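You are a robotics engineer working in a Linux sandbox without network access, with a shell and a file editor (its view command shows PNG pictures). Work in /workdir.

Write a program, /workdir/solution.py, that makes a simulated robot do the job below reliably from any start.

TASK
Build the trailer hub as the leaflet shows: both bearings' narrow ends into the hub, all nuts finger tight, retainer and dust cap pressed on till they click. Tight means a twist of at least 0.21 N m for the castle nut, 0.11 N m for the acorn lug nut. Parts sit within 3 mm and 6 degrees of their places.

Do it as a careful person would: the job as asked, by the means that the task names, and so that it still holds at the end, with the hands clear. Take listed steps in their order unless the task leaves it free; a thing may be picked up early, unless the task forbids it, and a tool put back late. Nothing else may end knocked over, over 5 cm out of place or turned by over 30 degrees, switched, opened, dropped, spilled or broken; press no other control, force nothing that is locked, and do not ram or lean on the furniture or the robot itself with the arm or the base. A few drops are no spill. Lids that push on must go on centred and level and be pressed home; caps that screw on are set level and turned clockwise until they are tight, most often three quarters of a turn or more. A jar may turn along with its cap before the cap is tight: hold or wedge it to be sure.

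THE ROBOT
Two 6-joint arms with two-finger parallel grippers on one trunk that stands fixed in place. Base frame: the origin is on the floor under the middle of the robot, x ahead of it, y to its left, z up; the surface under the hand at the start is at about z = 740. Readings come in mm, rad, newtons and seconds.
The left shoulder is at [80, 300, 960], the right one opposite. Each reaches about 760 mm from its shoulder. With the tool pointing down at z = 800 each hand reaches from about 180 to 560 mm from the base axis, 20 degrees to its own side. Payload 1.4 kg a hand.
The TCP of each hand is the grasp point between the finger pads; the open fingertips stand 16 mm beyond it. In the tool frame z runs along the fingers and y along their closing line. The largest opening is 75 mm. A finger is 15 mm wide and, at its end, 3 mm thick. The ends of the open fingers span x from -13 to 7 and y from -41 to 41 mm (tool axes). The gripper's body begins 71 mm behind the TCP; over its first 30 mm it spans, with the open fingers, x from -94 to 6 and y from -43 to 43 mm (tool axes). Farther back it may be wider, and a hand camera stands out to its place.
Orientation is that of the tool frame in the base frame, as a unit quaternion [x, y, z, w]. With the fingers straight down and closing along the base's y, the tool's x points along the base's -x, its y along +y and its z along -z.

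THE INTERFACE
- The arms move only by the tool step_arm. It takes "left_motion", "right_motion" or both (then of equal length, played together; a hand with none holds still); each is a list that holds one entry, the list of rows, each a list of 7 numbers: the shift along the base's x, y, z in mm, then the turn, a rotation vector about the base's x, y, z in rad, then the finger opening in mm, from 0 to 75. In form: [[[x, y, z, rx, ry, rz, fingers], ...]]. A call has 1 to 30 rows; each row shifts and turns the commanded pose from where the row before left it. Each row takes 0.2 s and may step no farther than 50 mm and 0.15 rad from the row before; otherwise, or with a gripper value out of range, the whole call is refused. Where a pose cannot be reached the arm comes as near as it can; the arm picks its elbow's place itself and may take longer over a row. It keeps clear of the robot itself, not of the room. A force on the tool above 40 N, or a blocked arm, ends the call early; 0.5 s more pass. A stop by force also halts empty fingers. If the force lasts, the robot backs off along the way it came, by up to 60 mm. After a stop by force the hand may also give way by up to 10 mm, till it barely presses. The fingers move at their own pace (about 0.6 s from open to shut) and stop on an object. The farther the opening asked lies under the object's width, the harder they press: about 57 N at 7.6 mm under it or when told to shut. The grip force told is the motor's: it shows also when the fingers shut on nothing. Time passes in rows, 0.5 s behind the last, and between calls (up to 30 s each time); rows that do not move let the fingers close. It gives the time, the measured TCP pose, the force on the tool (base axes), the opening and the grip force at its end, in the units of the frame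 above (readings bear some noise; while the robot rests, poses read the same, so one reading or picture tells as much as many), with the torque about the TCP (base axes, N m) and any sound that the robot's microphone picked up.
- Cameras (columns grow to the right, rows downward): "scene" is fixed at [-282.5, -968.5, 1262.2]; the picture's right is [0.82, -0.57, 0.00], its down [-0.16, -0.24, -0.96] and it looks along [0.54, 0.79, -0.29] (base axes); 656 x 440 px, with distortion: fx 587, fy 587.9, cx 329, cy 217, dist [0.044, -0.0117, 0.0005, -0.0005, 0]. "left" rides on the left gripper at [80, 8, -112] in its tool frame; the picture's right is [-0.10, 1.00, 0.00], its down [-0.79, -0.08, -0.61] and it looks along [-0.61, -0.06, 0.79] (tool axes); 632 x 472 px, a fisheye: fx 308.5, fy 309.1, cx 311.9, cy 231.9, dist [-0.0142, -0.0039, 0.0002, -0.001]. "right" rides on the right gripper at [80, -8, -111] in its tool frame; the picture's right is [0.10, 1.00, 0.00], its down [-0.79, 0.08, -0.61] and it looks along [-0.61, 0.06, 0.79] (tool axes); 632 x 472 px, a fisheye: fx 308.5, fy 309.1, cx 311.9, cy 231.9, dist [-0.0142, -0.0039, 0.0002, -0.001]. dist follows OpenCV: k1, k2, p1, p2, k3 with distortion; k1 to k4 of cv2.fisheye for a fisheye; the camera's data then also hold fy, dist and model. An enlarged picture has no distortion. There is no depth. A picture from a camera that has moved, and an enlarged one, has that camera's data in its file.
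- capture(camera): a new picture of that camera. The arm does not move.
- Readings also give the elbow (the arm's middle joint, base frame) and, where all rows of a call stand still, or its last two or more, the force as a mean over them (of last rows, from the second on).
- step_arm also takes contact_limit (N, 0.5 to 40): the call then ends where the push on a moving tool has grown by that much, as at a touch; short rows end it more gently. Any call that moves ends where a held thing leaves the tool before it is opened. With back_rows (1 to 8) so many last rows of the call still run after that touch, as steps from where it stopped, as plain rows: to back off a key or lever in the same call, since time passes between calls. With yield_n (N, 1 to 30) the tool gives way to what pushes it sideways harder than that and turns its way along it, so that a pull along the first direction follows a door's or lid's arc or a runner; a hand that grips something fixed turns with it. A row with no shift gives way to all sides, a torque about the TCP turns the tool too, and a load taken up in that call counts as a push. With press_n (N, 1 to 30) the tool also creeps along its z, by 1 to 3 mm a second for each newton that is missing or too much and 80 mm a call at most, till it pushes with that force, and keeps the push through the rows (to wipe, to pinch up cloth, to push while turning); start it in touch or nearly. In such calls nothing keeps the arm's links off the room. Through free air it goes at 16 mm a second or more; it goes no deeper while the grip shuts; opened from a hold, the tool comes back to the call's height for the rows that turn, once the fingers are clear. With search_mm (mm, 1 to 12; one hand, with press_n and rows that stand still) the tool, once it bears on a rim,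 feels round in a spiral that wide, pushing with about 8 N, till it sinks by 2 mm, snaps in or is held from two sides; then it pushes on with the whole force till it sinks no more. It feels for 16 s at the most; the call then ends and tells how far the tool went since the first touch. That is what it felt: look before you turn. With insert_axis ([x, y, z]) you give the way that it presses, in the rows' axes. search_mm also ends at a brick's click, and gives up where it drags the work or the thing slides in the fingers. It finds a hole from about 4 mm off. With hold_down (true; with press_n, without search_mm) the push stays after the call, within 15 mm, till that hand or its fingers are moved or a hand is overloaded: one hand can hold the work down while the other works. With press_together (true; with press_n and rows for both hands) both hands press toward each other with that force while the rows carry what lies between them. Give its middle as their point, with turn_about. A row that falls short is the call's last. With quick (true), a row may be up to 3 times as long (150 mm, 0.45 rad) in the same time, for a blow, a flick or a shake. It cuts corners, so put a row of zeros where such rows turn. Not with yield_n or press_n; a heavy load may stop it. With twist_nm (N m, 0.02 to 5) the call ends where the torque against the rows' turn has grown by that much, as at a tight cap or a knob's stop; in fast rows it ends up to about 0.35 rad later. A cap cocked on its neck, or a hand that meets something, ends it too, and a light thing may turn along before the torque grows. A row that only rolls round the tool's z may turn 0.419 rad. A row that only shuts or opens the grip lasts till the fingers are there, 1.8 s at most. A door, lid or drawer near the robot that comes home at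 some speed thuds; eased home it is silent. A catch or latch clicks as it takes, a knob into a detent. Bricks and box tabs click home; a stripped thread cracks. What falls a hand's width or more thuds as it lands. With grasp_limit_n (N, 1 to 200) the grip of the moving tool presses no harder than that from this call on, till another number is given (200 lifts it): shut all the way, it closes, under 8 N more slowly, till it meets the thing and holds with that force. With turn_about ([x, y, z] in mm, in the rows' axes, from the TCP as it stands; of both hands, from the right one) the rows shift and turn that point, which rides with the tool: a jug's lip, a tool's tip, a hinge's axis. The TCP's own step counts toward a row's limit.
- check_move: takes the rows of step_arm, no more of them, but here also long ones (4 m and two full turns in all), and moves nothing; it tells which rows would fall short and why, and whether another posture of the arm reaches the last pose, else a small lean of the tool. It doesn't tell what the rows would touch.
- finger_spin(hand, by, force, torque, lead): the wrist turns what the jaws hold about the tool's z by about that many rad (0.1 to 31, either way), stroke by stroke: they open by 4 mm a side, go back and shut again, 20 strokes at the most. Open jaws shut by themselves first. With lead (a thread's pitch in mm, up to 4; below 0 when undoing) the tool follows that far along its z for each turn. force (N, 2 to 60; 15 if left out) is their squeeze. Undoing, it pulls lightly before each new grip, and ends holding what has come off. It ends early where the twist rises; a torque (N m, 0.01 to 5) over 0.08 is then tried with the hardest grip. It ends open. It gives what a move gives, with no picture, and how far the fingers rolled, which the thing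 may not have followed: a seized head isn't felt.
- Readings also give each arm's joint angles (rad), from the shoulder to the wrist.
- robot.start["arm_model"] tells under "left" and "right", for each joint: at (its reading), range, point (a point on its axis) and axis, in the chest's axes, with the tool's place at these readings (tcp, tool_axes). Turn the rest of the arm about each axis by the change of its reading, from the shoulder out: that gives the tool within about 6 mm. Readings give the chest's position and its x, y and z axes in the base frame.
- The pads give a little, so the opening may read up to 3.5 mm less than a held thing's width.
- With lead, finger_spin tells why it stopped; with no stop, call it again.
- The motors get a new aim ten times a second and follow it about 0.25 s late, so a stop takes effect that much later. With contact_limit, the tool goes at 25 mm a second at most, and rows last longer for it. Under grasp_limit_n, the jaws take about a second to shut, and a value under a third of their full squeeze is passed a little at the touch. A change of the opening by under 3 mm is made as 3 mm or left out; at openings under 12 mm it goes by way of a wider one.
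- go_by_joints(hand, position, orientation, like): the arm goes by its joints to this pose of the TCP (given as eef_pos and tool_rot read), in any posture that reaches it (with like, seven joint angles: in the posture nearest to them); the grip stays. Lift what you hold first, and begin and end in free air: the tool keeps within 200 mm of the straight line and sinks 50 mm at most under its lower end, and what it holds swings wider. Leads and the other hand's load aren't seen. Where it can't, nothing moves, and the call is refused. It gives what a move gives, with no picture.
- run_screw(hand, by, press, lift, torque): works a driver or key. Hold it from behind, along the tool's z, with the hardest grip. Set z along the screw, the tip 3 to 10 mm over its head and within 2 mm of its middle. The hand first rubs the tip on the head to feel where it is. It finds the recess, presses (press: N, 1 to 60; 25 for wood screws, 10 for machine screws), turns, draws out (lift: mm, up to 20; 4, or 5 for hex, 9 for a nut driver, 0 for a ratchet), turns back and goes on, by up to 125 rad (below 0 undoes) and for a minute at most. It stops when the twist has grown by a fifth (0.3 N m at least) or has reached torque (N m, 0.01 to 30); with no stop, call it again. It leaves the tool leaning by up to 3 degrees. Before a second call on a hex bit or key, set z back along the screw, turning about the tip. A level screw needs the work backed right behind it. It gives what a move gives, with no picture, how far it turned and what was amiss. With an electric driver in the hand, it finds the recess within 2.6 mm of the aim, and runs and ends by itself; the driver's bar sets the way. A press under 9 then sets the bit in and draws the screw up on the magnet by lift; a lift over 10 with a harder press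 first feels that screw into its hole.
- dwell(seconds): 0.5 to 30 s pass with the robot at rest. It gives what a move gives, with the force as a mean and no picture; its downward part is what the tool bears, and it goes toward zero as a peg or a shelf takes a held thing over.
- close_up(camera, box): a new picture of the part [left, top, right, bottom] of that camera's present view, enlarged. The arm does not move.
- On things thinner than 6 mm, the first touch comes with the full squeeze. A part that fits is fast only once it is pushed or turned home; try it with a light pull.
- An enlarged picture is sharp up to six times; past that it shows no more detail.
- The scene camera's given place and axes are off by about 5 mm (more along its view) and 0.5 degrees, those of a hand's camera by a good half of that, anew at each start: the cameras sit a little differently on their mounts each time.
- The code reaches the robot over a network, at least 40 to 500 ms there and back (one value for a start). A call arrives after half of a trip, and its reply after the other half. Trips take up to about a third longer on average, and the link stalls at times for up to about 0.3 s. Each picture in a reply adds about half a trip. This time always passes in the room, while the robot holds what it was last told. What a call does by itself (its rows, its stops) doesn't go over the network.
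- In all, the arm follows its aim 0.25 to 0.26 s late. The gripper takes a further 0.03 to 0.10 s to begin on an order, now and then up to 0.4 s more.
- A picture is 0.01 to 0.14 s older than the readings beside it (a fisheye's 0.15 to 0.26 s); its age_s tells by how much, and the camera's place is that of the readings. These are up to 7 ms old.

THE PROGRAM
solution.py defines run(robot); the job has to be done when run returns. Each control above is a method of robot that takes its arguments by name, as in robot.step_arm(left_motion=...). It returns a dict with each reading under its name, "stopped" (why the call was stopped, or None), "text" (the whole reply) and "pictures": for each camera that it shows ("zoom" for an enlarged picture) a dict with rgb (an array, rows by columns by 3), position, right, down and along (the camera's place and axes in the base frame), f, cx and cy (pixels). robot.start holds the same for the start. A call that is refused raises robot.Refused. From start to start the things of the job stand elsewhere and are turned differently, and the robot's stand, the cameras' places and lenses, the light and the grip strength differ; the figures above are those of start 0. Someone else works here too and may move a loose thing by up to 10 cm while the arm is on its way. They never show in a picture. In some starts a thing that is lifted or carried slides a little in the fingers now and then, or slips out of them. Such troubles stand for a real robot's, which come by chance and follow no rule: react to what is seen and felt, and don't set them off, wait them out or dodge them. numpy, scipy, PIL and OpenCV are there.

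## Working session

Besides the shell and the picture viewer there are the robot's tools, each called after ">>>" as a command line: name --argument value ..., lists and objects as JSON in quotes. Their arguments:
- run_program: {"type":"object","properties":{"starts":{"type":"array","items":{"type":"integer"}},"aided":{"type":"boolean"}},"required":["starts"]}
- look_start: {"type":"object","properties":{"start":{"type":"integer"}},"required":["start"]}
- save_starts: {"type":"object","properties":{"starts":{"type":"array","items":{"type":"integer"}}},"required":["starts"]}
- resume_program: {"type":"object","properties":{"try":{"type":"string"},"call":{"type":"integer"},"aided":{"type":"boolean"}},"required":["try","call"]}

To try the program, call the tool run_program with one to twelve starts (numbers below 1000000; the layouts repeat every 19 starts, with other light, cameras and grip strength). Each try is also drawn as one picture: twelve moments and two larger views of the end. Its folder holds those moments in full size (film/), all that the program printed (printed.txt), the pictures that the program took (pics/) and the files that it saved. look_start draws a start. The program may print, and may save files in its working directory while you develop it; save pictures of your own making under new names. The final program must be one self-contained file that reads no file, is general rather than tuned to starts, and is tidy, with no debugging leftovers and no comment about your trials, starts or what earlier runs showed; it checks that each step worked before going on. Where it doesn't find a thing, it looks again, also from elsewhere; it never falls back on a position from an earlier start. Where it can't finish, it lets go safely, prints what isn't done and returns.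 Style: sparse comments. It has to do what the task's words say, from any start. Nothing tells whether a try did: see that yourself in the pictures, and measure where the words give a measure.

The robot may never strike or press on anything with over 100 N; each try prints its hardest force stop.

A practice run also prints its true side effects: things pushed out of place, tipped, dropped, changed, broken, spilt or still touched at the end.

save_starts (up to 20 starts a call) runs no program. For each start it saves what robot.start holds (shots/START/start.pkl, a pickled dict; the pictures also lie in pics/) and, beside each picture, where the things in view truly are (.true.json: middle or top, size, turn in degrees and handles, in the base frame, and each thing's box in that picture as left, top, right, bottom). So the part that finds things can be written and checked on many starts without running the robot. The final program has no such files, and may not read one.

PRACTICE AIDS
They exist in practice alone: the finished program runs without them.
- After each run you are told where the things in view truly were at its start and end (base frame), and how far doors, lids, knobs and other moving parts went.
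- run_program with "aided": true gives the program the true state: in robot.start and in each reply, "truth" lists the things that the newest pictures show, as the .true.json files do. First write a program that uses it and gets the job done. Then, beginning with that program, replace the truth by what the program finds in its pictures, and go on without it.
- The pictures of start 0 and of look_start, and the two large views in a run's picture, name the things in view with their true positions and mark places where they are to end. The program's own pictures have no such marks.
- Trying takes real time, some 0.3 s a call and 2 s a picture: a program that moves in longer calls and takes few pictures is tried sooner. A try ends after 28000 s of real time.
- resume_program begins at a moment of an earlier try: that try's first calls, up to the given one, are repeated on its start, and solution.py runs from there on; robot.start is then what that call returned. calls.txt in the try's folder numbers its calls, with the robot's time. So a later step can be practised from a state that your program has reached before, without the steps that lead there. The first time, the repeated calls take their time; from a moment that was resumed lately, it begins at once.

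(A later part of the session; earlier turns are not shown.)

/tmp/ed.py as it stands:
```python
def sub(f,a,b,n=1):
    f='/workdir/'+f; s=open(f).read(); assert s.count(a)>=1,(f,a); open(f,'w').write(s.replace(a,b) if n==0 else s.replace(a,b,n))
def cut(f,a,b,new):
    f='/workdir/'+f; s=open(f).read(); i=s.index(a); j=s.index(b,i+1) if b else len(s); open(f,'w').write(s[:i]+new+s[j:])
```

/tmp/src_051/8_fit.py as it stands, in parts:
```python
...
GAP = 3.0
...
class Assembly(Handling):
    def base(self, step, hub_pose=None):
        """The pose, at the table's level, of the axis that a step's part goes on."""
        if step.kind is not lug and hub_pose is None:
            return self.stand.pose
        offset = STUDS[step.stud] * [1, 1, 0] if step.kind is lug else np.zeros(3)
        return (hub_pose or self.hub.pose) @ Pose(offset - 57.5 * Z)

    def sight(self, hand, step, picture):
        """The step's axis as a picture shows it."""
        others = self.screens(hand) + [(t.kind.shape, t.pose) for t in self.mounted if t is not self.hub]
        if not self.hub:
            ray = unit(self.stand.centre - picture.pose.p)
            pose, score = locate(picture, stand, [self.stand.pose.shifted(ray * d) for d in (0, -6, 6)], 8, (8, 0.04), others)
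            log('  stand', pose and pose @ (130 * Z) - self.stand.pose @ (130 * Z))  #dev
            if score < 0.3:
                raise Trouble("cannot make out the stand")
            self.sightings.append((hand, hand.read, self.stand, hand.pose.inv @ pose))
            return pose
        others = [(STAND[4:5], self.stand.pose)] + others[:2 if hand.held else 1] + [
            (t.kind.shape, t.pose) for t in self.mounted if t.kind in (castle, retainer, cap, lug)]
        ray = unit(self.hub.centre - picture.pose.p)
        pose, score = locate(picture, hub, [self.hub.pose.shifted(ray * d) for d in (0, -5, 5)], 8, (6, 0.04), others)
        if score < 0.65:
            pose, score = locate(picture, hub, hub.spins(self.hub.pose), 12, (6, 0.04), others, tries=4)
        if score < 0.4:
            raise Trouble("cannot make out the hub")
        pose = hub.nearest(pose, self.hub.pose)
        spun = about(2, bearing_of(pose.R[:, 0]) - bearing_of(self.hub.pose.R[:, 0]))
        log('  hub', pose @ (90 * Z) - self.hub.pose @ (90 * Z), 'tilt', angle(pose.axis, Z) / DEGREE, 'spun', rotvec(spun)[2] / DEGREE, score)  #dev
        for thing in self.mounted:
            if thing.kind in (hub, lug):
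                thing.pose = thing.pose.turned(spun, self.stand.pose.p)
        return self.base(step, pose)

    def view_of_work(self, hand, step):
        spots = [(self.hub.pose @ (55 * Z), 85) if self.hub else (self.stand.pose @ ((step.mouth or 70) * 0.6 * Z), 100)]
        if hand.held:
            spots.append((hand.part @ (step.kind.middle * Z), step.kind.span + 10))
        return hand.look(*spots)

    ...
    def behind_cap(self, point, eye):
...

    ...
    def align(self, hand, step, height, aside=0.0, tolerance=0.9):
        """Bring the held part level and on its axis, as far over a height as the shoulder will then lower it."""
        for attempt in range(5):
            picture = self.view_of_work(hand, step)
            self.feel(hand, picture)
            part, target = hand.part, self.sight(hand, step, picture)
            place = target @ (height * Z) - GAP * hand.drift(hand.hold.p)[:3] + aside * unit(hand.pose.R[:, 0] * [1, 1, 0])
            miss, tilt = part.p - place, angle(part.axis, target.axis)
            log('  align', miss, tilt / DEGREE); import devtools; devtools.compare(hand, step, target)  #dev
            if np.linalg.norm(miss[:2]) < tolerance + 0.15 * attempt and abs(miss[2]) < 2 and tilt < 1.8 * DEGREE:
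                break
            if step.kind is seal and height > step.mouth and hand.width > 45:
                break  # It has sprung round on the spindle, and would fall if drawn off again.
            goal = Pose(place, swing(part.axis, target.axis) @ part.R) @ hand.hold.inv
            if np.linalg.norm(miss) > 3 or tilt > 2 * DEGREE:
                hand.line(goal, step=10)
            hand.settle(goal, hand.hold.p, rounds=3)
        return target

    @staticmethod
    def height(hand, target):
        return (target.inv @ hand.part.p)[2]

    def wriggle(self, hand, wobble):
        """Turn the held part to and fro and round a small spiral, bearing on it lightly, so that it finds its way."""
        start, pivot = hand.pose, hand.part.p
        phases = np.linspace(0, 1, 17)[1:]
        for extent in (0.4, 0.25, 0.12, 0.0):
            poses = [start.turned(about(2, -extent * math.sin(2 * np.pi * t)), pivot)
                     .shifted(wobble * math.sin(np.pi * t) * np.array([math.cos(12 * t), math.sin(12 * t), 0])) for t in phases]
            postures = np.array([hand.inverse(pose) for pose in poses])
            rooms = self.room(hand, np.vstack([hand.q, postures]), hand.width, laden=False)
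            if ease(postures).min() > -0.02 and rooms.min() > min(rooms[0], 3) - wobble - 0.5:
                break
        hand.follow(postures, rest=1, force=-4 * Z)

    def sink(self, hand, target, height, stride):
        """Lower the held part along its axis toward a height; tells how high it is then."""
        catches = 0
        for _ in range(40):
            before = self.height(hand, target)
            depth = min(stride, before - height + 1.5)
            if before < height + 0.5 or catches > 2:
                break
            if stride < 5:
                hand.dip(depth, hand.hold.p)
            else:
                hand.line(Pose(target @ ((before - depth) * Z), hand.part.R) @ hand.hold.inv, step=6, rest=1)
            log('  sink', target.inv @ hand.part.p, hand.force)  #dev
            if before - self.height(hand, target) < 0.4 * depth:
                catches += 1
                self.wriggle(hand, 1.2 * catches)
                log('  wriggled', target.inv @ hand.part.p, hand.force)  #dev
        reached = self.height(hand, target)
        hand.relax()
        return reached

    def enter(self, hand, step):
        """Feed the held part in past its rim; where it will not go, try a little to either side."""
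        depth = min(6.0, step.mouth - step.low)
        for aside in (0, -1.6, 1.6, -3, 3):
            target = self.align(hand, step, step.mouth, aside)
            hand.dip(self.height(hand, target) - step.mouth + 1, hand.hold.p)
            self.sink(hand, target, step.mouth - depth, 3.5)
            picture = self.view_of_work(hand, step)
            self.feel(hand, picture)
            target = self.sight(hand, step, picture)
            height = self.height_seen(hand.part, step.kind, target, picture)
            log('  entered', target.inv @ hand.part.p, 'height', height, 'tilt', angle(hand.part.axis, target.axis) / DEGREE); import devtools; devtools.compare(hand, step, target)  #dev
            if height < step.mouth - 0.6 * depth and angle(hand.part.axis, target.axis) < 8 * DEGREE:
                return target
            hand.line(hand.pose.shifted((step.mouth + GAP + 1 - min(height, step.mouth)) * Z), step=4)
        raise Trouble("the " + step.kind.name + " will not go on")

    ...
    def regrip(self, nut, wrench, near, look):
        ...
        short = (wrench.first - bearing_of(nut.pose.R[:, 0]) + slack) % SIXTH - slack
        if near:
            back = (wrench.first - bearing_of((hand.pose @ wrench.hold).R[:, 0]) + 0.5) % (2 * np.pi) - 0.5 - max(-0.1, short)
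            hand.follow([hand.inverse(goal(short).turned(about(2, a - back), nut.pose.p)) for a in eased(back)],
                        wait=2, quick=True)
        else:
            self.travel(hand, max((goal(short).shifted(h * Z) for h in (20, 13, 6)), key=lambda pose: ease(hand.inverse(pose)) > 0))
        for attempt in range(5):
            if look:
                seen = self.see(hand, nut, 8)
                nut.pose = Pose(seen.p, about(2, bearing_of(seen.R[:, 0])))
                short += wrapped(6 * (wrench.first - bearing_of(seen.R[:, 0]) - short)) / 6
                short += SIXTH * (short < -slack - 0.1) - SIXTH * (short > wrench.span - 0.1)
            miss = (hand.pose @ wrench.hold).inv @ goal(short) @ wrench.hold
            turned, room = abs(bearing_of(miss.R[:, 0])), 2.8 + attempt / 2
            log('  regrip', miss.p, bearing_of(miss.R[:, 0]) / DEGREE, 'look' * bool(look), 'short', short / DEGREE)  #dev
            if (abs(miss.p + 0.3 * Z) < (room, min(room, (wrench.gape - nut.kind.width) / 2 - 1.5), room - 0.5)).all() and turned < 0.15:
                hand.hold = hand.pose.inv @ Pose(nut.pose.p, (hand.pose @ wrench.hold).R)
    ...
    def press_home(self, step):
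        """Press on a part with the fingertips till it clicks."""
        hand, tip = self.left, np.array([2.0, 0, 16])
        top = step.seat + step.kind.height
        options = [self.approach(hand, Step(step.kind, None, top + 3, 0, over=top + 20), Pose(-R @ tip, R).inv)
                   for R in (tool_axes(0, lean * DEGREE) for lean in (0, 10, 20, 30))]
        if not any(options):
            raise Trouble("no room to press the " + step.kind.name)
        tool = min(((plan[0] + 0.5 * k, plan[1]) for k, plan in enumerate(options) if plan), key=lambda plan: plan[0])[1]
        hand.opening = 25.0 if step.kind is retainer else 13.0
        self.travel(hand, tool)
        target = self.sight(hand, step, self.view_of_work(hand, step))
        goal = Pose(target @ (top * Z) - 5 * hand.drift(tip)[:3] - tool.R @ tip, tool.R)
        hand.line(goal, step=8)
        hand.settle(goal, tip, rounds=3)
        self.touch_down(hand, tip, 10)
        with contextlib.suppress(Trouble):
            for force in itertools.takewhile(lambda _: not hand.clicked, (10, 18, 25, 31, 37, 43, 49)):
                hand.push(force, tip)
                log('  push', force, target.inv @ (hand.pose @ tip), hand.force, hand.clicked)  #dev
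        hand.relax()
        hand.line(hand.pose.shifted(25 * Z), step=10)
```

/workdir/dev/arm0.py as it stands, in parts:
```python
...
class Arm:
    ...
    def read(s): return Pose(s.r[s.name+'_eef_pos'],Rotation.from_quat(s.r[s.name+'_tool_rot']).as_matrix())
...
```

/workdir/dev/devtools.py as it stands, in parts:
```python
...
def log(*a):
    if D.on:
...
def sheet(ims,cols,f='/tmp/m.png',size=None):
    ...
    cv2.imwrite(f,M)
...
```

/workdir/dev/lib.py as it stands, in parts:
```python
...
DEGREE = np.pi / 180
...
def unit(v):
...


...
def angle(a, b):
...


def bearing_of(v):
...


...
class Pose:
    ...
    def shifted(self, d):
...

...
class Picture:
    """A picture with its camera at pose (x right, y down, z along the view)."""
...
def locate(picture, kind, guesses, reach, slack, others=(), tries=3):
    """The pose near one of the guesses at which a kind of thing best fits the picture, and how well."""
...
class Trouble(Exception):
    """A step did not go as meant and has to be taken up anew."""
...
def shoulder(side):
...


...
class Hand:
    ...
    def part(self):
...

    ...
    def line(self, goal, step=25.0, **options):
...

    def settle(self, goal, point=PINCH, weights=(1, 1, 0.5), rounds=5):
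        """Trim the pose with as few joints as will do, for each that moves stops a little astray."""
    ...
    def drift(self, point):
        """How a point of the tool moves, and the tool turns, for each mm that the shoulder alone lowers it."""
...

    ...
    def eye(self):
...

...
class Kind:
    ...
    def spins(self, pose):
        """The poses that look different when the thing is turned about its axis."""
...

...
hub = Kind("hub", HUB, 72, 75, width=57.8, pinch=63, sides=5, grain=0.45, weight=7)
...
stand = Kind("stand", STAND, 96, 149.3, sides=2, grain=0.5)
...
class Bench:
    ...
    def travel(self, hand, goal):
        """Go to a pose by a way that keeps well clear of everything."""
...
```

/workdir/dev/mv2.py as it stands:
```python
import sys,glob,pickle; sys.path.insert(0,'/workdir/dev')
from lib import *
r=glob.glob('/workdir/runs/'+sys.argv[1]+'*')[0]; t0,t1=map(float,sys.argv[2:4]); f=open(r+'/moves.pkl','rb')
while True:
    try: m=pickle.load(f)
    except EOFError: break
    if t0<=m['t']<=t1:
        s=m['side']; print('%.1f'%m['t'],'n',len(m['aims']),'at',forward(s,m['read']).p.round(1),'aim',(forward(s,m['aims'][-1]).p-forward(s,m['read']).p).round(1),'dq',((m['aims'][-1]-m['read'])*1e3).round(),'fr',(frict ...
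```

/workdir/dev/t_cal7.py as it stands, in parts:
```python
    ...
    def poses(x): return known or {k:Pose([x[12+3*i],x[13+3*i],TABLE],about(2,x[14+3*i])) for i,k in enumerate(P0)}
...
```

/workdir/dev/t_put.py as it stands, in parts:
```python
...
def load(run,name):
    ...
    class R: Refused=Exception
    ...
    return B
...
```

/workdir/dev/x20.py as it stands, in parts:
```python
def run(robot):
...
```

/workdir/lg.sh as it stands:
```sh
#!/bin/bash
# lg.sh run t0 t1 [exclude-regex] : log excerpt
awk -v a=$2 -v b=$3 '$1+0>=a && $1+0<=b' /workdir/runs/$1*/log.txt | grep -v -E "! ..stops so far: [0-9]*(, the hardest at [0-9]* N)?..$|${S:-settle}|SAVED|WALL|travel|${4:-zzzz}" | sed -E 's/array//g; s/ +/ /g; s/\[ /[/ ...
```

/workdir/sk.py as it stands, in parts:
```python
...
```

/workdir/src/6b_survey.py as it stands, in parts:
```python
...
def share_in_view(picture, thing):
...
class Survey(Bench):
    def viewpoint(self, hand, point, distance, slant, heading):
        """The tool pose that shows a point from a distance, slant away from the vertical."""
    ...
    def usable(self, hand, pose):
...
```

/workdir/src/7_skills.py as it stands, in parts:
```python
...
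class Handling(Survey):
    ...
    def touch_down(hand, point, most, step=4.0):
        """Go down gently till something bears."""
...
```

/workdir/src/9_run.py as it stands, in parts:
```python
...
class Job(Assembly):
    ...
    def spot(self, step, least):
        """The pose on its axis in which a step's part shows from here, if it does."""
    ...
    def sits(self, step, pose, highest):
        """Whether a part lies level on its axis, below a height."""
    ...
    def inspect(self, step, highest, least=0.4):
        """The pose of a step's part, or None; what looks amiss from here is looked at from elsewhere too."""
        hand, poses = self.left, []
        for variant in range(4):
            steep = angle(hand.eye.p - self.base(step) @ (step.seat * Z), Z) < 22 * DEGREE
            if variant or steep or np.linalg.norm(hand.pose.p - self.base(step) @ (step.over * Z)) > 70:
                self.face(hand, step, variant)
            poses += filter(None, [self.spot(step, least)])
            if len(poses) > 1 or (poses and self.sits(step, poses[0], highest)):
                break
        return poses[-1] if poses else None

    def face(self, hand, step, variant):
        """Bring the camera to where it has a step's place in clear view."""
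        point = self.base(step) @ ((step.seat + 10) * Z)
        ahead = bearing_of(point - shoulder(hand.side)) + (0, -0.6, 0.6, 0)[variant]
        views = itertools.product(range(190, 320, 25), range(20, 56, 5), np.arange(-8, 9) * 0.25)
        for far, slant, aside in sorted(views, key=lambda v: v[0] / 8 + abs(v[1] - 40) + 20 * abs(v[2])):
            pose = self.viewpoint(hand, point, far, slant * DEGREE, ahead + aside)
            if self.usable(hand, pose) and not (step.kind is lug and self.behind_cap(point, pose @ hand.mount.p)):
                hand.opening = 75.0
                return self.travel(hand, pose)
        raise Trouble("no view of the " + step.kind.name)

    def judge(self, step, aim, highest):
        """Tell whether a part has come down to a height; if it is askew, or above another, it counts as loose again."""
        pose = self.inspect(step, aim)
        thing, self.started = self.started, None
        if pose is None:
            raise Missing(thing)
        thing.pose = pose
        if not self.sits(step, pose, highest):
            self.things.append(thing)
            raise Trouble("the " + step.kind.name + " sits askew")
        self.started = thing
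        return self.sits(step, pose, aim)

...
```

```bash
cd /workdir; S=zzz ./lg.sh 051_start85 1469 1484 | cut -c1-140; python3 dev/mv2.py 051_start85 1470 1484 | cut -c1-170; S=zzz ./lg.sh 051_start93 951 964 | cut -c1-140;  python3 dev/mv2.py 051_start93 951 964 | cut -c1-170
```

```text
1469.7 hub [-0.7 1.2 -0.0] tilt 0.0 spun -0.0 0.7
1469.7 inspect retainer height 140.1 seat 138.3 [0.3 -0.5 139.5] tilt 0.4 0.8
1471.7 hub [-1.6 -1.3 0.2] tilt 0.1 spun -0.2 0.7
1474.1 settle [-0.7 1.5 -1.5 0.0 -0.2 -0.0] [0. 3.3 3.9 0. 5.3 -4.8]
1475.3 settle [-1.5 -1.2 -1. -0.2 -0.2 -0.1] [0. 0. 4.8 0. -8.7 0. ]
1476.7 settle [0.3 -1.2 -0.8 -0.2 -0.5 -0.1] [0. 3.5 -0. -4.0 -7.2 -6.0]
1483.7 push 10 [10.2 -8.0 158.4] [-2.9 0.3 3.2] False
1471.7 n 3 at [549.8 149.5 929.8] aim [-10.2  -0.5 -20.9] dq [  9.   5.  66. -20.   9.   8.] fr [ 5. 27. 17. 13.  7.  9.] F [-1.3  1.1  0.6]
1474.1 n 5 at [548.  147.1 913.5] aim [-3.7 -2.9  3.6] dq [  8. -44.  66. -43.   1.   3.] fr [ 5. 27. 17. 13.  7.  9.] F [ 5.1 -1.4  0.6]
1475.3 n 2 at [548.8 149.8 912.5] aim [ -8.4   2.7 -19.3] dq [  3.  20.  33.   0.   6. -13.] fr [ 5. 27. 17. 13.  7.  9.] F [-0.2  1.2  0.5]
1476.7 n 2 at [547.  149.8 912.2] aim [ -7.3  -0.3 -10. ] dq [  0.  -1.  38.  -7. -15.  -2.] fr [ 5. 27. 17. 13.  7.  9.] F [-0.9  0.2  0.5]
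1477.9 n 2 at [551.8 148.4 915.3] aim [ -2.   -2.3 -13.9] dq [  2.  16.  23. -19. -14. -12.] fr [ 5. 27. 17. 13.  7.  9.] F [-4.9  1.7 -0.9]
1479.5 n 4 at [554.2 148.1 913. ] aim [ -4.9   1.2 -15.4] dq [ 0. 21. 17.  0. -2. -0.] fr [ 5. 27. 17. 13.  7.  9.] F [-4.5  1.7 -0.2]
1481.1 n 4 at [556.6 148.4 911.9] aim [ -4.9   0.5 -16.7] dq [ 2. 23. 18. -2.  0. -0.] fr [ 5. 27. 17. 13.  7.  9.] F [-5.7  1.5 -0.3]
1482.1 n 1 at [562.7 146.5 921.7] aim [-5.4  1.7 -7.9] dq [ 0. -5. 36. -7.  0.  0.] fr [ 5. 27. 17. 13.  7.  9.] F [-3.6  1.7 -1.1]
1483.7 n 4 at [559.6 147.5 911.1] aim [-13.7   4.4 -27. ] dq [ 0. 23. 54.  3.  1. -0.] fr [ 5. 27. 17. 13.  7.  9.] F [-2.9  0.3  3.2]
 952.8 hub [-1.5 1.5 -0.3] tilt 0.2 spun 0.1 0.7
 954.8 settle [9.1 -2.4 0.0 -0.2 -1.2 -0.1 ] [0. 0. 0. -35.9 0. 4.0]
 955.8 settle [8.3 -1.0 -0.5 -0.0 -0.7 -0.2] [0. 2.4 0. -32.6 0. -17.0]
 956.8 settle [7.3 -1.0 -0.2 -0.0 -0.5 0.1] [0. 0. 0. -27.9 3.3 0. ]
 963.2 push 10 [-8.5 4.4 156.0] [2.4 0.1 13.1] False
952.8 n 6 at [498.7 193.8 929.5] aim [ 4.9 -1.8 -2.4] dq [ -0.  41. -59.  31.  -2.   6.] fr [ 5. 24. 17. 12.  7.  9.] F [-4.8  1.9 -0.8]
954.8 n 5 at [490.7 198.3 911.6] aim [  7.5   3.1 -14.5] dq [ -6.  36.  -2. -33.   9. -14.] fr [ 5. 24. 16. 12.  7.  9.] F [ 1.9 -0.7  8.6]
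955.8 n 2 at [491.2 197.  912.9] aim [12.2 -2.1  1.1] dq [ -2.   8. -15. -36.   0.   5.] fr [ 5. 24. 16. 12.  7.  9.] F [ 2.2 -0.3  3.5]
956.8 n 2 at [492.2 197.  912.4] aim [12.7 -1.9 -9.8] dq [  0.  28.  -5. -53.   2. -15.] fr [ 5. 24. 16. 12.  7.  9.] F [ 0.2 -0.8  5.2]
957.8 n 2 at [492.2 197.  913.1] aim [15.8 -1.7  1.7] dq [  0.   6. -12. -53.  11.  -2.] fr [ 5. 24. 16. 12.  7.  9.] F [ 2.  -0.2  3.8]
959.4 n 4 at [489.5 196.7 911.3] aim [  0.    0.9 -18.1] dq [ -2.  49. -10.  -0.   0.  -0.] fr [ 5. 24. 16. 12.  7.  9.] F [-1.2  0.8  6.6]
960.9 n 4 at [489.5 195.9 911. ] aim [ -2.6   1.4 -19.4] dq [-1. 45.  2. -1.  2. -0.] fr [ 5. 24. 16. 12.  7.  9.] F [ 2.3 -0.9  9.1]
961.8 n 1 at [489.5 195.9 912.9] aim [ 0.9 -0.2 -0.3] dq [ 0.  2. -2. -2.  0.  0.] fr [ 5. 24. 16. 12.  7.  9.] F [ 3.1 -1.   4.1]
963.2 n 4 at [489.3 196.  910.2] aim [-12.7   3.2 -34.1] dq [ 0. 69. 22. 10.  1. -0.] fr [ 5. 24. 16. 12.  7.  9.] F [ 2.4  0.1 13.1]
```

```bash
cd /workdir; ./lg.sh 051_start82 1915 1952 "cmp|truth" | cut -c1-130; ./lg.sh 051_start92 1600 1612 "cmp|truth" | cut -c1-130;  ./lg.sh 051_start92 1695 1720 "cmp|truth" | cut -c1-130; ./lg.sh 051_start82 200 225 | cut -c1-110; ./lg.sh 051_start93 608 640 | cut -c1-110;  ./lg.sh 051_start93 425 445 | cut -c1-110; cat > /tmp/pick.py <<'E'
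import sys,glob,cv2; sys.path.insert(0,'/workdir/dev')
from devtools import sheet
import subprocess
ims=[]
for a in sys.argv[1:]:
    r,t0,t1=a.split(':'); subprocess.run(['python3','/workdir/tt.py',r,t0,t1,'1','300']); im=cv2.imread('/tmp/m.png'); n=max(1,round(im.shape[0]/300)); h=im.shape[0]//n
    ims+=[im[k*h:(k+1)*h] for k in range(n)]
sheet(ims,5)
E
python3 /tmp/pick.py 051_start82:1925:1934 051_start92:1607:1608 051_start92:1701:1702 051_start93:616:617 051_start93:435:436 051_start82:207:208
```

```text
1915.4 stroke 24.0 22.8 False w 18.0 drift [0.3 -0.6 0.1] 0.0 count 2131.3
1916.6 stroke 24.0 22.4 False w 18.0 drift [0.0 -0.7 0.1 ] 0.0 count 2155.3
1917.8 stroke 24.0 21.5 False w 18.0 drift [-1.3 -0.5 0.1 ] 0.4 count 2179.4
1921.3 see lug nut (([-0.5 , 0.1, 0.8]), 0.1) 0.7
1921.3 regrip [-0.8 0.6 3.0] 1.3 look short 28.6
1923.5 regrip [0.5 0.8 0.5] 0.2 short 28.6
1926.2 tighten 0.1 0.0 w 18.3 torque 0.7 [0.5 -1.5 1.3]
1929.2 hub [-1.4 -2.3 1.4] tilt 0.1 spun -0.5 0.5
1929.2 inspect lug nut height 115.3 seat 109.6 [4.5 1.3 110.1] tilt 0.4 0.4
1933.6 hub [1.4 -3. 1.7] tilt 0.9 spun 8.5 0.5
1933.6 inspect lug nut height 110.7 seat 109.6 [-7.9 -0.8 113.0] tilt 7.3 0.4
1933.6 TROUBLE lug nut 0 Trouble('the lug nut sits askew') ['fit', 'judge']
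1933.6 restage lug nut [489.2 208.9 867.9] [(11.1, 'left')] rests [9. 9.0 9.1 9.2 9.2 9.3]
1941.2 see lug nut (([0.0, 3.0, -0.0]), 0.7) 0.6
1942.8 see lug nut (([4.0, 0.1, 0.7]), 0.6) 0.7
1947.7 close in -0.1 [-0.8 0.5 -0.3]
1948.5 gripping, miss [1.6 -0.2 -0.5]
1951.6 lifted lug nut w 18.5 58.1
1951.6 feel lug nut [-1.6 -1.9 1.6] [-1.9 -0.5 0.1] 0.6 w 18.5
1951.6 Traceback (most recent call last):
1603.1 ! ['heard: pop']
1603.1 regrip [1.5 1.1 1.8 ] 0.4 short 6.2
1604.9 stroke 24.0 22.4 False w 20.9 drift [-5.2 5.8 0.1] 0.1 count 2112.2
1607.2 see lug nut None 0.0
1607.2 TROUBLE lug nut 0 Missing('cannot find the lug nut') ['fit', 'screw', 'regrip', 'see']
1611.4 hub [0.3 0.8 1.6] tilt 0.3 spun 10.6 0.6
1611.4 inspect lug nut height 110.0 seat 109.6 [-0.3 0.1 110.7] tilt 1.5 0.6
1611.4 hub [0.3 0.9 1.6] tilt 0.3 spun 0.0 0.7
1611.4 inspect lug nut height 109.9 seat 109.6 [-0.8 0.3 111.0] tilt 1.0 0.5
1611.4 wrench 20 34.1 70.0 150.0
1701.8 see lug nut (([5.5, 8.3, -7.2]), 5.2) 0.1
1701.8 TROUBLE lug nut 0 Missing('cannot find the lug nut') ['fit', 'fetch', 'shift', 'restage', 'put', 'see']
 207.4 see grease seal (([2.5, -27.4, 2.7]), 12.0) 0.0
 207.4 TROUBLE grease seal 0 Missing('cannot find the grease seal') ['fit', 'fetch', 'shift', 'restage', 'take
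 213.3 fix board [-0.8 -0.4 3.4] 0.6
 213.3 found grease seal [600.1 -264.2 744.8 ] tilt 0.0 300.5
 213.3 restage grease seal [600.1 -264.2 744.8 ] [(1.9, 'right')] rests [1.1 1.2 1.3 1.5 1.6 1.6]
 218.8 see grease seal (([3.1, -0.4, 1.1]), 0.1) 0.8
 220.7 see grease seal (([0.6 , 1.3, 1.1]), 0.2) 0.7
 616.1 see washer (([-25.8, 9.0, -9.4]), 2.2) 0.1
 616.1 TROUBLE washer 0 Missing('cannot find the washer') ['fit', 'fetch', 'take', 'see']
 624.8 fix hub [-3.4 0.5 0.4] 0.6
 624.8 found washer [328.8 -41.4 741.4] tilt 0.0 114.1
 628.7 see washer (([-1.7, -1.7, 4.4]), 0.4) 0.8
 630.3 see washer (([-0.6, 0.7, -0.3 ]), 0.2) 0.8
 634.4 close in 4.0 [-1.6 0.7 -1.4]
 637.4 gripping, miss [2.0 -1.8 2.5]
 426.9 close in 0.7 [9.2 2.5 -3.7]
 431.6 close in -2.3 [0.8 1.1 1.3 ]
 432.4 gripping, miss [-2.3 0.1 -2.6]
 435.6 lifted lug nut w 19.0 51.0
 435.6 TROUBLE hub 2 Trouble('cannot make out the lug nut') ['fit', 'clear_round_spindle', 'shift', 'restage',
```

View /tmp/m.png

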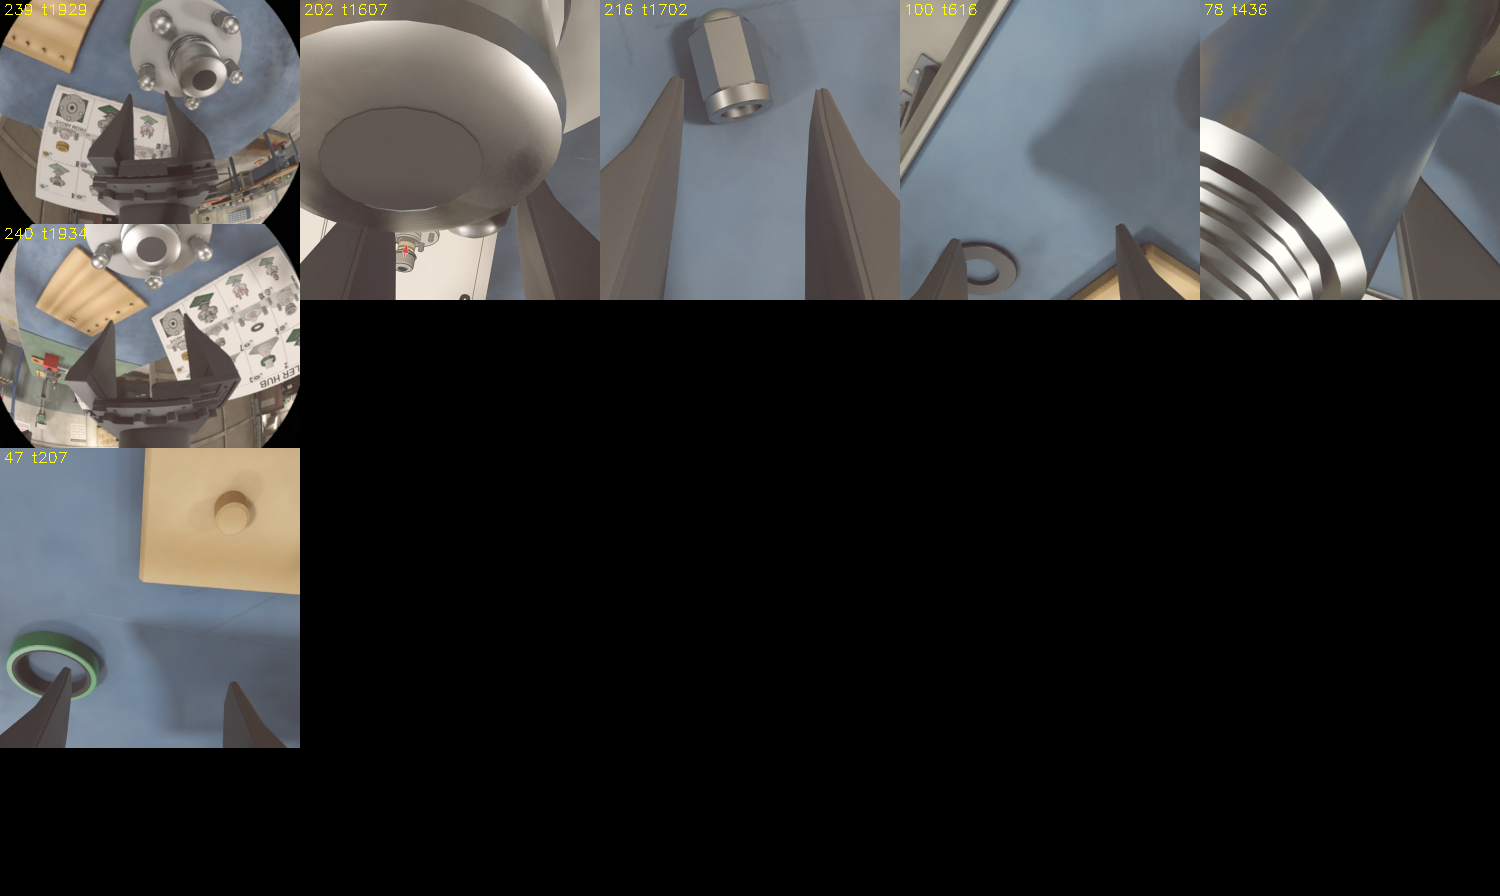

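```bash
cd /workdir; grep -c pop runs/051_*/log.txt | tr '\n' ' '; ./lg.sh 051_start92 1578 1606 "cmp" | cut -c1-130; python3 dev/mv2.py 051_start92 1596 1606 | cut -c1-170; python3 sk.py 051 | cut -c1-150 | head -64
```

```text
runs/051_start76/log.txt:1 runs/051_start77/log.txt:0 runs/051_start80/log.txt:0 runs/051_start82/log.txt:0 runs/051_start83/log.txt:0 runs/051_start85/log.txt:0 runs/051_start87/log.txt:0 runs/051_start88/log.txt:1 runs/051_start89/log.txt:0 runs/051_start90/log.txt:0 runs/051_start92/log.txt:1 runs/051_start93/log.txt:0 1578.9 regrip [1.5 -2.2 2.8] 0.3 short 19.4
1581.1 regrip [-1.5 -0.2 0.0] -0.0 short 19.4
1585.1 stroke 105.1 104.5 False w 18.1 drift [-1.5 0.8 -1.7] 0.0 count 1971.5
1585.1 truth lug nut [478.0, 97.0, 866.0] y122 t0; lug nut [547.0, 182.0, 867.0] y175 t0; lug nut [484.0, 206.0, 866.0] y14 t0;
1589.3 see lug nut (([-3.1, -2.8, -5.2]), 1.0) 0.7
1589.3 regrip [-4.8 -0.3 -3.3] -9.7 look short 13.6
1593.2 regrip [-1.8 0.2 0.9] -0.0 short 13.6
1595.6 stroke 44.4 43.4 False w 18.3 drift [-1.3 3.0 -0.1] 0.0 count 2016.0
1595.6 truth lug nut [479.0, 97.0, 866.0] y122 t0; lug nut [547.0, 182.0, 866.0] y121 t0; lug nut [484.0, 206.0, 866.0] y14 t0;
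1596.9 stroke 24.0 23.0 False w 18.3 drift [-0.1 2.2 -1.4] 0.0 count 2040.0
1596.9 truth lug nut [479.0, 97.0, 866.0] y122 t0; lug nut [547.0, 182.0, 866.0] y98 t0; lug nut [484.0, 206.0, 866.0] y14 t0;
1598.1 stroke 24.0 23.1 False w 18.3 drift [0.6 1.4 0.0] 0.0 count 2064.1
1598.1 truth lug nut [479.0, 97.0, 866.0] y122 t0; lug nut [547.0, 182.0, 866.0] y75 t0; lug nut [484.0, 206.0, 866.0] y14 t0;
1599.4 stroke 24.0 23.0 False w 18.3 drift [1.1 1.6 -0.2] 0.0 count 2088.1
1599.4 truth lug nut [479.0, 97.0, 866.0] y122 t0; lug nut [547.0, 182.0, 866.0] y53 t0; lug nut [484.0, 206.0, 866.0] y14 t0;
1603.1 ! ['heard: pop']
1603.1 regrip [1.5 1.1 1.8 ] 0.4 short 6.2
1604.9 stroke 24.0 22.4 False w 20.9 drift [-5.2 5.8 0.1] 0.1 count 2112.2
1604.9 truth lug nut [485.0, 95.0, 866.0] y128 t0; lug nut [544.0, 187.0, 866.0] y6 t0; lug nut [478.0, 204.0, 866.0] y20 t0;
1596.9 n 3 at [543.  183.5 876.2] aim [ -1.5  -0.2 -12.4] dq [ -1.  41. -28.  24. -12. -23.] fr [ 5. 26. 17. 13.  8.  9.] F [-3.7  0.7  0.5]
1598.1 n 3 at [543.8 185.  876.1] aim [ -2.    0.2 -13.8] dq [ -2.  45. -29.  27. -11. -23.] fr [ 5. 26. 17. 13. 10.  9.] F [-2.5  0.2  1.7]
1599.4 n 3 at [545.2 186.6 875.5] aim [ -2.5  -0.4 -13.4] dq [ -0.  40. -22.  22. -10. -25.] fr [ 5. 26. 16. 12. 12.  9.] F [-2.2 -0.2  1. ]
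1603.1 n 14 at [542.8 174.  875.8] aim [ 0.3 -1.8 -5.8] dq [  6.  36. -44.  31.  10.  14.] fr [ 5. 26. 16. 11. 13.  9.] F [-3.1  1.1 -1.1]
1604.9 n 5 at [536.8 180.5 876.3] aim [ 3.1 -4.4  2.7] dq [  1. -10.  10. -28. -23. -31.] fr [ 5. 26. 17. 12. 11.  9.] F [ 0.6 -1.1  3. ]
76 821 L10 g44 s190: .158t230.87 164t395.98 .135t532.10 165t697.21 195t892.72 165t1057.82 .104t1162.92 23t1186.99 23t1211.05 23t1235.12 23t1259.18 23t
76 1160 L20 g29 s190: .159t231.65 164t396.76 135t532.71 164t697.82 135t833.68 164t998.78 136t1135.80 164t1300.90 135t1436.66 164t1601.77 136t1738.07 1
76 1460 L20 g29 s190: ..164t165.10 165t330.21 147t477.19 164t642.30 135t778.38 164t943.48 139t1083.23 164t1248.33 164t1413.44 151t1564.38 164t1729.48 
76 1700 L10 g34 s170: .143t191.45 .105t296.55 135t431.72 105t536.83 135t672.30 105t777.41 135t912.97 105t1018.08 135t1153.77 105t1258.88 .135t1394.57 
77 936 L10 g44 s190: .159t231.00 165t396.11 .195t591.72 165t756.82 .135t892.65 164t1057.76 105t1162.86 23t1186.92 23t1210.99 23t1235.05 .23t1259.12 23
80 775 L10 g44 s190: ..137t137.35 164t302.45 136t438.59 .164t603.69 195t799.07 165t964.18 135t1099.25 .88t1188.00 23t1212.06 23t1236.13 23t1260.19 23t
80 1130 L20 g29 s190: .157t229.97 164t395.07 136t531.32 164t696.42 136t833.00 164t998.10 139t1138.04 164t1303.15 164t1468.25 152t1621.48 164t1786.58 1
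80 1348 L20 g29 s190: .148t148.89 164t314.00 137t451.28 164t616.39 136t752.98 164t918.08 140t1058.43 165t1223.53 165t1388.63 148t1537.51 165t1702.61 1
80 1566 L10 g34 s190: .165t165.10 .165t330.21 .141t470.75 165t635.86 165t800.96 150t951.06 165t1116.16 136t1251.99 165t1417.09 165t1582.19 151t1733.02
80 1844 L25 g34 s190: .149t221.09 164t386.19 195t581.23 164t746.34 136t882.10 165t1047.21 195t1242.94 165t1408.04 195t1603.68
82 575 L10 g44 s190: .155t227.72 .165t392.83 136t529.40 .165t694.51 .165t859.61 149t1008.88 165t1173.99 23t1198.05 23t1222.11 23t1246.18 22t1270.24 23
82 838 L20 g29 s190: .164t165.10 .140t306.01 .165t471.12 .136t607.55 .164t772.65 .136t909.04 .164t1074.14 .135t1209.97 .164t1375.07 .135t1510.41 .164t
82 1074 L20 g29 s190: .150t150.24 164t315.34 136t451.83 164t616.94 136t753.28 165t918.38 141t1060.09 164t1225.19 164t1390.30 148t1538.94 165t1704.04 1
82 1304 L10 g34 s190: .151t151.85 .164t316.95 .195t512.68 .165t677.78 .136t814.47 165t979.58 194t1174.61 164t1339.71 135t1476.00 .165t1641.10 137t1778
82 1530 L25 g34 s190: .164t165.10 135t300.92 164t466.03 136t601.92 164t767.02 195w20t962.71 .T6/6 194t1171.48 164t1336.58 .165t1501.68 165t1666.79 136
82 1771 L10 g34 s180: .153t153.04 .165t318.15 .136t454.44 .165t619.54 135t755.16 .165t920.26 .104t1025.37 150t1175.68 164t1340.78 .135t1475.88 .165t16

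85 1082 L30 g44 s130: ..88t121.09 ..104t226.19 .78t305.09 ..104t410.19 .78t488.71 ..104t593.81 .80t675.17 ...104t780.28 .78t859.40 ...104t964.50 .82t1
85 1665 L25 g34 s170: .157t157.76 104t262.87 136t400.03 .104t505.13 147t653.09 104t758.19 138t897.26 104t1002.37 104t1107.47 .150t1258.29 104t1363.40 
85 1899 L25 g29 s100: ..78t79.28 44t124.39 75t200.90 .44t246.01 .76t323.09 44t368.19 74t443.49 44t488.60 77t567.11 .44t612.21 75t688.43 44t733.53 ...7
87 684 L10 g44 s190: .164t165.10 165t330.21 138t468.84 165t633.95 195t829.48 165t994.58 165t1159.68 23t1183.75 24t1207.81 23t1231.88 23t1255.94 23t128
87 933 L20 g29 s190: .158t230.84 164t395.94 136t532.34 164t697.44 135t833.65 164t998.75 136t1135.60 164t1300.70 136t1437.00 164t1602.11 195t1797.81 16
87 1153 L20 g29 s190: .145t145.23 165t310.33 195t505.90 .164t671.01 135t806.99 164t972.09 136t1108.37 164t1273.48 195t1469.08 165t1634.18 195t1829.72 
87 1375 L10 g34 s190: .165t237.10 165t402.21 146t548.26 165t713.36 136t849.16 165t1014.26 |1440 !!
87 1444 L10 g34 s190: .104t1119.36 150t1269.66 165t1434.77 194t1630.08 164t1795.19 164t1960.29 .45t2005.39 23t2029.46 23t2053.52 23t2077.58 23t2101.65
87 1629 L25 g34 s190: .141t141.61 165t306.71 195w20t501.97 .T4/1 144t660.19 164t825.29 ..151t976.27 165t1141.37 195t1336.91 .164t1502.01 145t1647.49 1
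88 617 L10 g44 s190: .158t230.10 165t395.20 195t590.39 165t755.50 195t950.53 165t1115.63 45t1160.73 23t1184.80 23t1208.86 23t1232.92 23t1256.99 23t128
88 896 L20 g29 s190: .165t165.10 135t300.98 165t466.08 196t661.81 165t826.92 164t992.02 154t1146.52 165t1311.63 165t1476.73 148t1624.45 165t1789.55 16
88 1083 L20 g29 s190: .152t152.07 .165t317.17 165t482.27 .151t633.11 165t798.21 165t963.31 153t1116.28 165t1281.38 165t1446.49 150t1596.36 165t1761.47
88 1266 L20 g34 s160: .159t159.83 .105t264.94 135t400.68 105t505.78 135t641.66 105t746.76 136t882.95 104t988.05 136t1124.57 105t1229.67 135t1365.55 10
88 1526 L25 g34 s190: .157t229.43 .165t394.54 .195t589.83 165t754.93 164t920.04 .149t1069.42 164t1234.53 195w20t1429.47 .T5/8 195t1638.19 165t1803.29 
89 624 L10 g44 s190: .158t230.27 165t395.37 .136t531.85 ..165t696.95 195t892.21 165t1057.32 104t1162.42 23t1186.48 23t1210.55 23t1234.61 23t1258.68 23
89 1035 L20 g29 s190: .158t230.80 165t395.90 135t531.66 .164t696.77 136t833.31 164t998.41 138t1137.08 164t1302.18 164t1467.28 149t1616.83 164t1781.94 
89 1246 L20 g29 s190: .150t150.67 164t315.77 136t452.23 .164t617.33 137t754.69 164t919.80 137t1057.41 164t1222.51 164t1387.61 149t1537.04 164t1702.14 
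89 1795 L20 g34 s170: .136t136.54 104t241.64 135t377.63 .104t482.74 134t618.04 104t723.15 136t859.41 104t964.52 136t1101.15 104t1206.25 136t1343.21 10
90 659 L10 g44 s190: .155t227.23 .164t392.33 136t528.80 .165t693.90 .195t889.47 164t1054.57 104t1159.67 23t1183.74 .23t1207.80 23t1231.86 23t1255.93 2
90 959 L20 g29 s190: .164t165.10 .136t301.99 164t467.09 139t607.03 164t772.13 164t937.23 149t1086.48 164t1251.58 195t1447.24 164t1612.34 136t1749.15 1
90 1164 L20 g29 s190: .162t162.19 165t327.30 136t464.24 164t629.34 136t765.50 164t930.60 137t1070.06 165t1235.17 164t1400.27 150t1551.23 164t1716.34 1
90 1345 L10 g34 s190: .140t140.27 164t305.38 135t441.30 165t606.40 135t742.35 165t907.45 ..136t1043.63 164t1208.74 136t1344.99 164t1510.09 136t1646.57
90 1535 L25 g34 s190: .150t150.78 164t315.88 136t452.63 164t617.73 136t754.71 164t919.82 143t1063.71 164t1228.81 .164t1393.91 145t1539.99 164t1705.09 
90 1783 L10 g34 s180: .165t165.10 165t330.21 136t466.21 .164t631.32 .135t767.94
92 648 L10 g44 s190: .164t229.10 164t394.21 136t531.29 164t696.39 135t832.42 165t997.52 134t1132.52 44t1177.62 23t1201.68 22t1225.75 23t1249.81 22t127
92 986 L20 g29 s190: .164t165.10 140t305.18 165t470.28 ..194t666.01 164t831.11 136t968.04 164t1133.15 136t1269.73 164t1434.83 136t1571.17 164t1736.28 
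92 1193 L20 g29 s190: .164t165.10 135t301.53 164t466.63 .143t609.43 164t774.53 195t970.06 164t1135.16 136t1271.55 164t1436.65 142t1579.52 164t1744.62 
92 1416 L20 g34 s140: .105t105.10 105t210.21 89t300.00 105t405.10 135t540.72 104t645.82 104t750.93 ...91t842.75 ..104t947.85 ...105t1052.96 88t1142.00
92 1611 L20 g34 s150: .21t2136.32 .T68w20 |1639 
92 1837 L25 g34 s180: .164t165.10 135t301.18 164t466.28 .136t603.20 164t768.31 136t904.74
93 744 L10 g44 s190: .145t218.22 .164t383.33 137t521.05 .164t686.16 136t822.75 ..164t987.85 .136t1124.69 .44w35t1169.79 .T6/8 .23t1208.02 23t1232.08 2
93 1080 L20 g29 s190: .159t159.85 164t324.95 136t461.96 165t627.06 136t763.47 164t928.57 139t1068.95 164t1234.05 164t1399.15 150t1550.64 164t1715.74 1
93 1270 L20 g29 s190: .164t165.10 164t330.21 143t474.10 165t639.20 135t775.23 164t940.34 137t1077.92 164t1243.03 164t1408.13 156t1564.92 164t1730.03 1
93 1444 L10 g34 s180: .147t147.45 165t312.55 ..135t447.85 165t612.95 136t749.30 164t914.41 .136t1050.80 164t1215.90 135t1351.57 164t1516.67 135t1652.9
93 1662 L25 g34 s190: .142t142.16 164t307.26 136t443.82 .195t639.55 164w20t804.66 .T3/6 .142t961.29 164w20t1126.39 ..T4/5 144t1284.71 164t1449.81 136t
```

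```bash
cd /workdir; cat > /tmp/e3.py <<'E'
exec(open('/tmp/ed.py').read())
f='src/8_fit.py'
sub(f,'''        if score < 0.65:
            pose, score = locate(picture, hub, hub.spins(self.hub.pose), 12, (6, 0.04), others, tries=4)
''','''        if score < 0.65:
            spun = locate(picture, hub, hub.spins(self.hub.pose), 12, (6, 0.04), others, tries=4)
            pose, score = spun if spun[1] > score + 0.02 else (pose, score)
''')
sub(f,'''    def wriggle(self, hand, wobble):
        """Turn the held part to and fro and round a small spiral, bearing on it lightly, so that it finds its way."""
        start, pivot = hand.pose, hand.part.p
''','''    def wriggle(self, hand, pivot, wobble):
        """Turn the held part to and fro and spiral round a point, bearing on it lightly, so that it finds its way."""
        start = hand.pose.shifted(pivot - hand.part.p)
''')
sub(f,'''            if before < height + 0.5 or catches > 2:
''','''            if before < height + 0.5 or catches > 2 or self.astray(hand, target) > 9:
''')
sub(f,"self.wriggle(hand, 1.2 * catches)","self.wriggle(hand, target @ (self.height(hand, target) * Z), 1.2 * catches)")
sub(f,'''    def wriggle(self''','''    @staticmethod
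    def astray(hand, target):
        return np.linalg.norm((target.inv @ hand.part.p)[:2])

    def wriggle(self''')
sub(f,'''            place = target @ (height * Z) - GAP * hand.drift(hand.hold.p)[:3] + aside * unit(hand.pose.R[:, 0] * [1, 1, 0])
''','''            target = target.shifted(aside * unit(hand.pose.R[:, 0] * [1, 1, 0]))
            place = target @ (height * Z) - GAP * hand.drift(hand.hold.p)[:3]
''')
sub(f,'''            if height < step.mouth - 0.6 * depth and angle(hand.part.axis, target.axis) < 8 * DEGREE:
                return target
''','''            astray, tilt = self.astray(hand, target), angle(hand.part.axis, target.axis)
            if height + 0.4 * max(0, astray - 2.5) < step.mouth - 0.6 * depth and astray < 7 and tilt < 8 * DEGREE:
                return target
''')
sub(f,'''        target = self.sight(hand, step, self.view_of_work(hand, step))
        goal = Pose(target @ (top * Z) - 5 * hand.drift(tip)[:3] - tool.R @ tip, tool.R)
        hand.line(goal, step=8)
        hand.settle(goal, tip, rounds=3)
        self.touch_down(hand, tip, 10)
''','''        spot = self.sight(hand, step, self.view_of_work(hand, step)) @ (top * Z)
        for attempt in range(3):
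            goal = Pose(spot - (6 + attempt) * hand.drift(tip)[:3] - tool.R @ tip, tool.R)
            if attempt:
                hand.line(hand.pose.shifted(10 * Z))
            hand.line(goal, step=8)
            hand.settle(goal, tip, rounds=3)
            self.touch_down(hand, tip, 12)
            if np.linalg.norm((hand.pose @ tip - spot)[:2]) < 2.5 + attempt / 2:
                break
''')
sub(f,"log('  push', force, target.inv @ (hand.pose @ tip),","log('  push', force, hand.pose @ tip - spot,")
sub(f,'''            if look:
                seen = self.see''','''            if look and not self.behind_cap(nut.centre + 8 * Z, hand.eye.p):
                seen = self.see''')
f='src/9_run.py'
cut(f,"        hand, poses = self.left, []\n        for variant","    def judge(",'''        hand, poses = self.left, []
        for variant in range(4):
            steep = angle(hand.eye.p - self.base(step) @ (step.seat * Z), Z) < 22 * DEGREE
            far = np.linalg.norm(hand.pose.p - self.base(step) @ (step.over * Z)) > 70
            if variant or steep or far or not self.shows(hand, hand.pose, step):
                self.face(hand, step, variant)
            pose = self.spot(step, least)
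            if pose and (self.sits(step, pose, highest) or any(np.linalg.norm(pose.p - other.p) < 4 for other in poses)):
                return pose
            poses += filter(None, [pose])
        return poses[-1] if poses else None

    def shows(self, hand, tool, step):
        """Whether the camera has a step's place, and most of the hub, in view."""
        view, point = Picture(hand.lens, tool @ hand.mount), self.base(step) @ ((step.seat + 20) * Z)
        return not (step.kind is lug and self.behind_cap(point, view.pose.p)) and (not self.hub or share_in_view(view, self.hub) > 0.85)

    def face(self, hand, step, variant):
        """Bring the camera to where it has a step's place in clear view."""
        point = (self.base(step).p + self.stand.pose.p) / 2 + (step.seat + 10) * Z
        ahead = bearing_of(point - shoulder(hand.side)) + (0, -0.6, 0.6, 0)[variant]
        views = itertools.product(range(190, 320, 25), range(20, 56, 5), np.arange(-8, 9) * 0.25)
        for far, slant, aside in sorted(views, key=lambda v: v[0] / 8 + abs(v[1] - (40, 40, 40, 28)[variant]) + 20 * abs(v[2])):
            pose = self.viewpoint(hand, point, far, slant * DEGREE, ahead + aside)
            if self.usable(hand, pose) and self.shows(hand, pose, step):
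                hand.opening = 75.0
                return self.travel(hand, pose)
        raise Trouble("no view of the " + step.kind.name)

''')
E
python3 /tmp/e3.py; python3 build.py; cd dev; cat > t_c.py <<'E'
from t_put import *
import time
for run in ('90','82','87','92'):
  B=load('051_start'+run,'step7'); h=B.left; out=[]
  B.travel=lambda hand,pose: out.append((pose@h.mount.p-B.hub.centre).round().astype(int).tolist())
  t0=time.process_time()
  for step in B.steps[6:]:
    for v in range(4):
        try: B.face(h,step,v)
        except Trouble: out.append(None)
  print(run,round(time.process_time()-t0,1),out.count(None),out[8:16])
E
python3 t_c.py; for r in 76 88; do t=$(grep pop ../runs/051_start$r/log.txt | cut -c1-4); ../lg.sh 051_start$r $((t-7)) $((t+6)) "cmp|truth" | cut -c1-110; done
```

```text
90 0.2 0 [[-128, 69, 189], [-82, 136, 189], [-128, -13, 189], [-99, 60, 211], [-146, 37, 189], [-91, 98, 189], [-156, -44, 189], [-118, 24, 211]]
82 0.1 0 [[-147, 35, 189], [-118, 112, 189], [-127, -44, 189], [-116, 33, 211], [-144, 0, 189], [-105, 72, 189], [-136, -81, 189], [-114, -6, 211]]
87 0.2 0 [[-132, 70, 189], [-86, 137, 189], [-132, -12, 189], [-103, 61, 211], [-142, 35, 189], [-87, 96, 189], [-153, -46, 189], [-114, 22, 211]]
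92 0.2 0 [[-135, 65, 189], [-81, 122, 170], [-133, -16, 189], [-105, 57, 211], [-143, 28, 189], [-91, 91, 189], [-150, -53, 189], [-115, 16, 211]]
1020.9 feel dust cap [-0.0 0.0 0.0] [-0.0 -0.0 0.0] 0.7 w 48.1
1020.9 hub [0.1 2.6 0.4] tilt 0.1 spun -0.1 0.8
1020.9 align [0.0 0.8 0.3] 0.1
1022.8 sink [-1.8 0.3 152.2] [1.5 0. 9.7]
1027.7 ! ['heard: pop']
1027.7 wriggled [-0.7 1.4 139.5] [2.5 -1.9 -0.2]
1028.8 ! ['heard: snap']
1028.8 sink [-0.5 1.0 138.0] [-2.8 0.9 -1.5]
1029.6 feel dust cap [-0.3 0.0 -0.0] [-0.0 -0.7 0.0] 0.6 w 48.1
1029.6 hub [0.2 2.8 0.6] tilt 0.0 spun -0.0 0.8
1029.6 align [-2.0 1.2 3.3] 0.3
1372.2 regrip [0.1 0.9 0.7] -0.1 short 38.0
1375.3 stroke 105.1 104.3 False w 18.4 drift [2.5 2.4 -0.9] 0.0 count 1711.0
1378.9 ! ['heard: pop']
1378.9 regrip [-1.2 0.3 -0.1] 0.0 short 22.2
1382.5 stroke 137.7 137.1 False w 18.4 drift [1.2 2.1 -1.2] 0.0 count 1848.8
```

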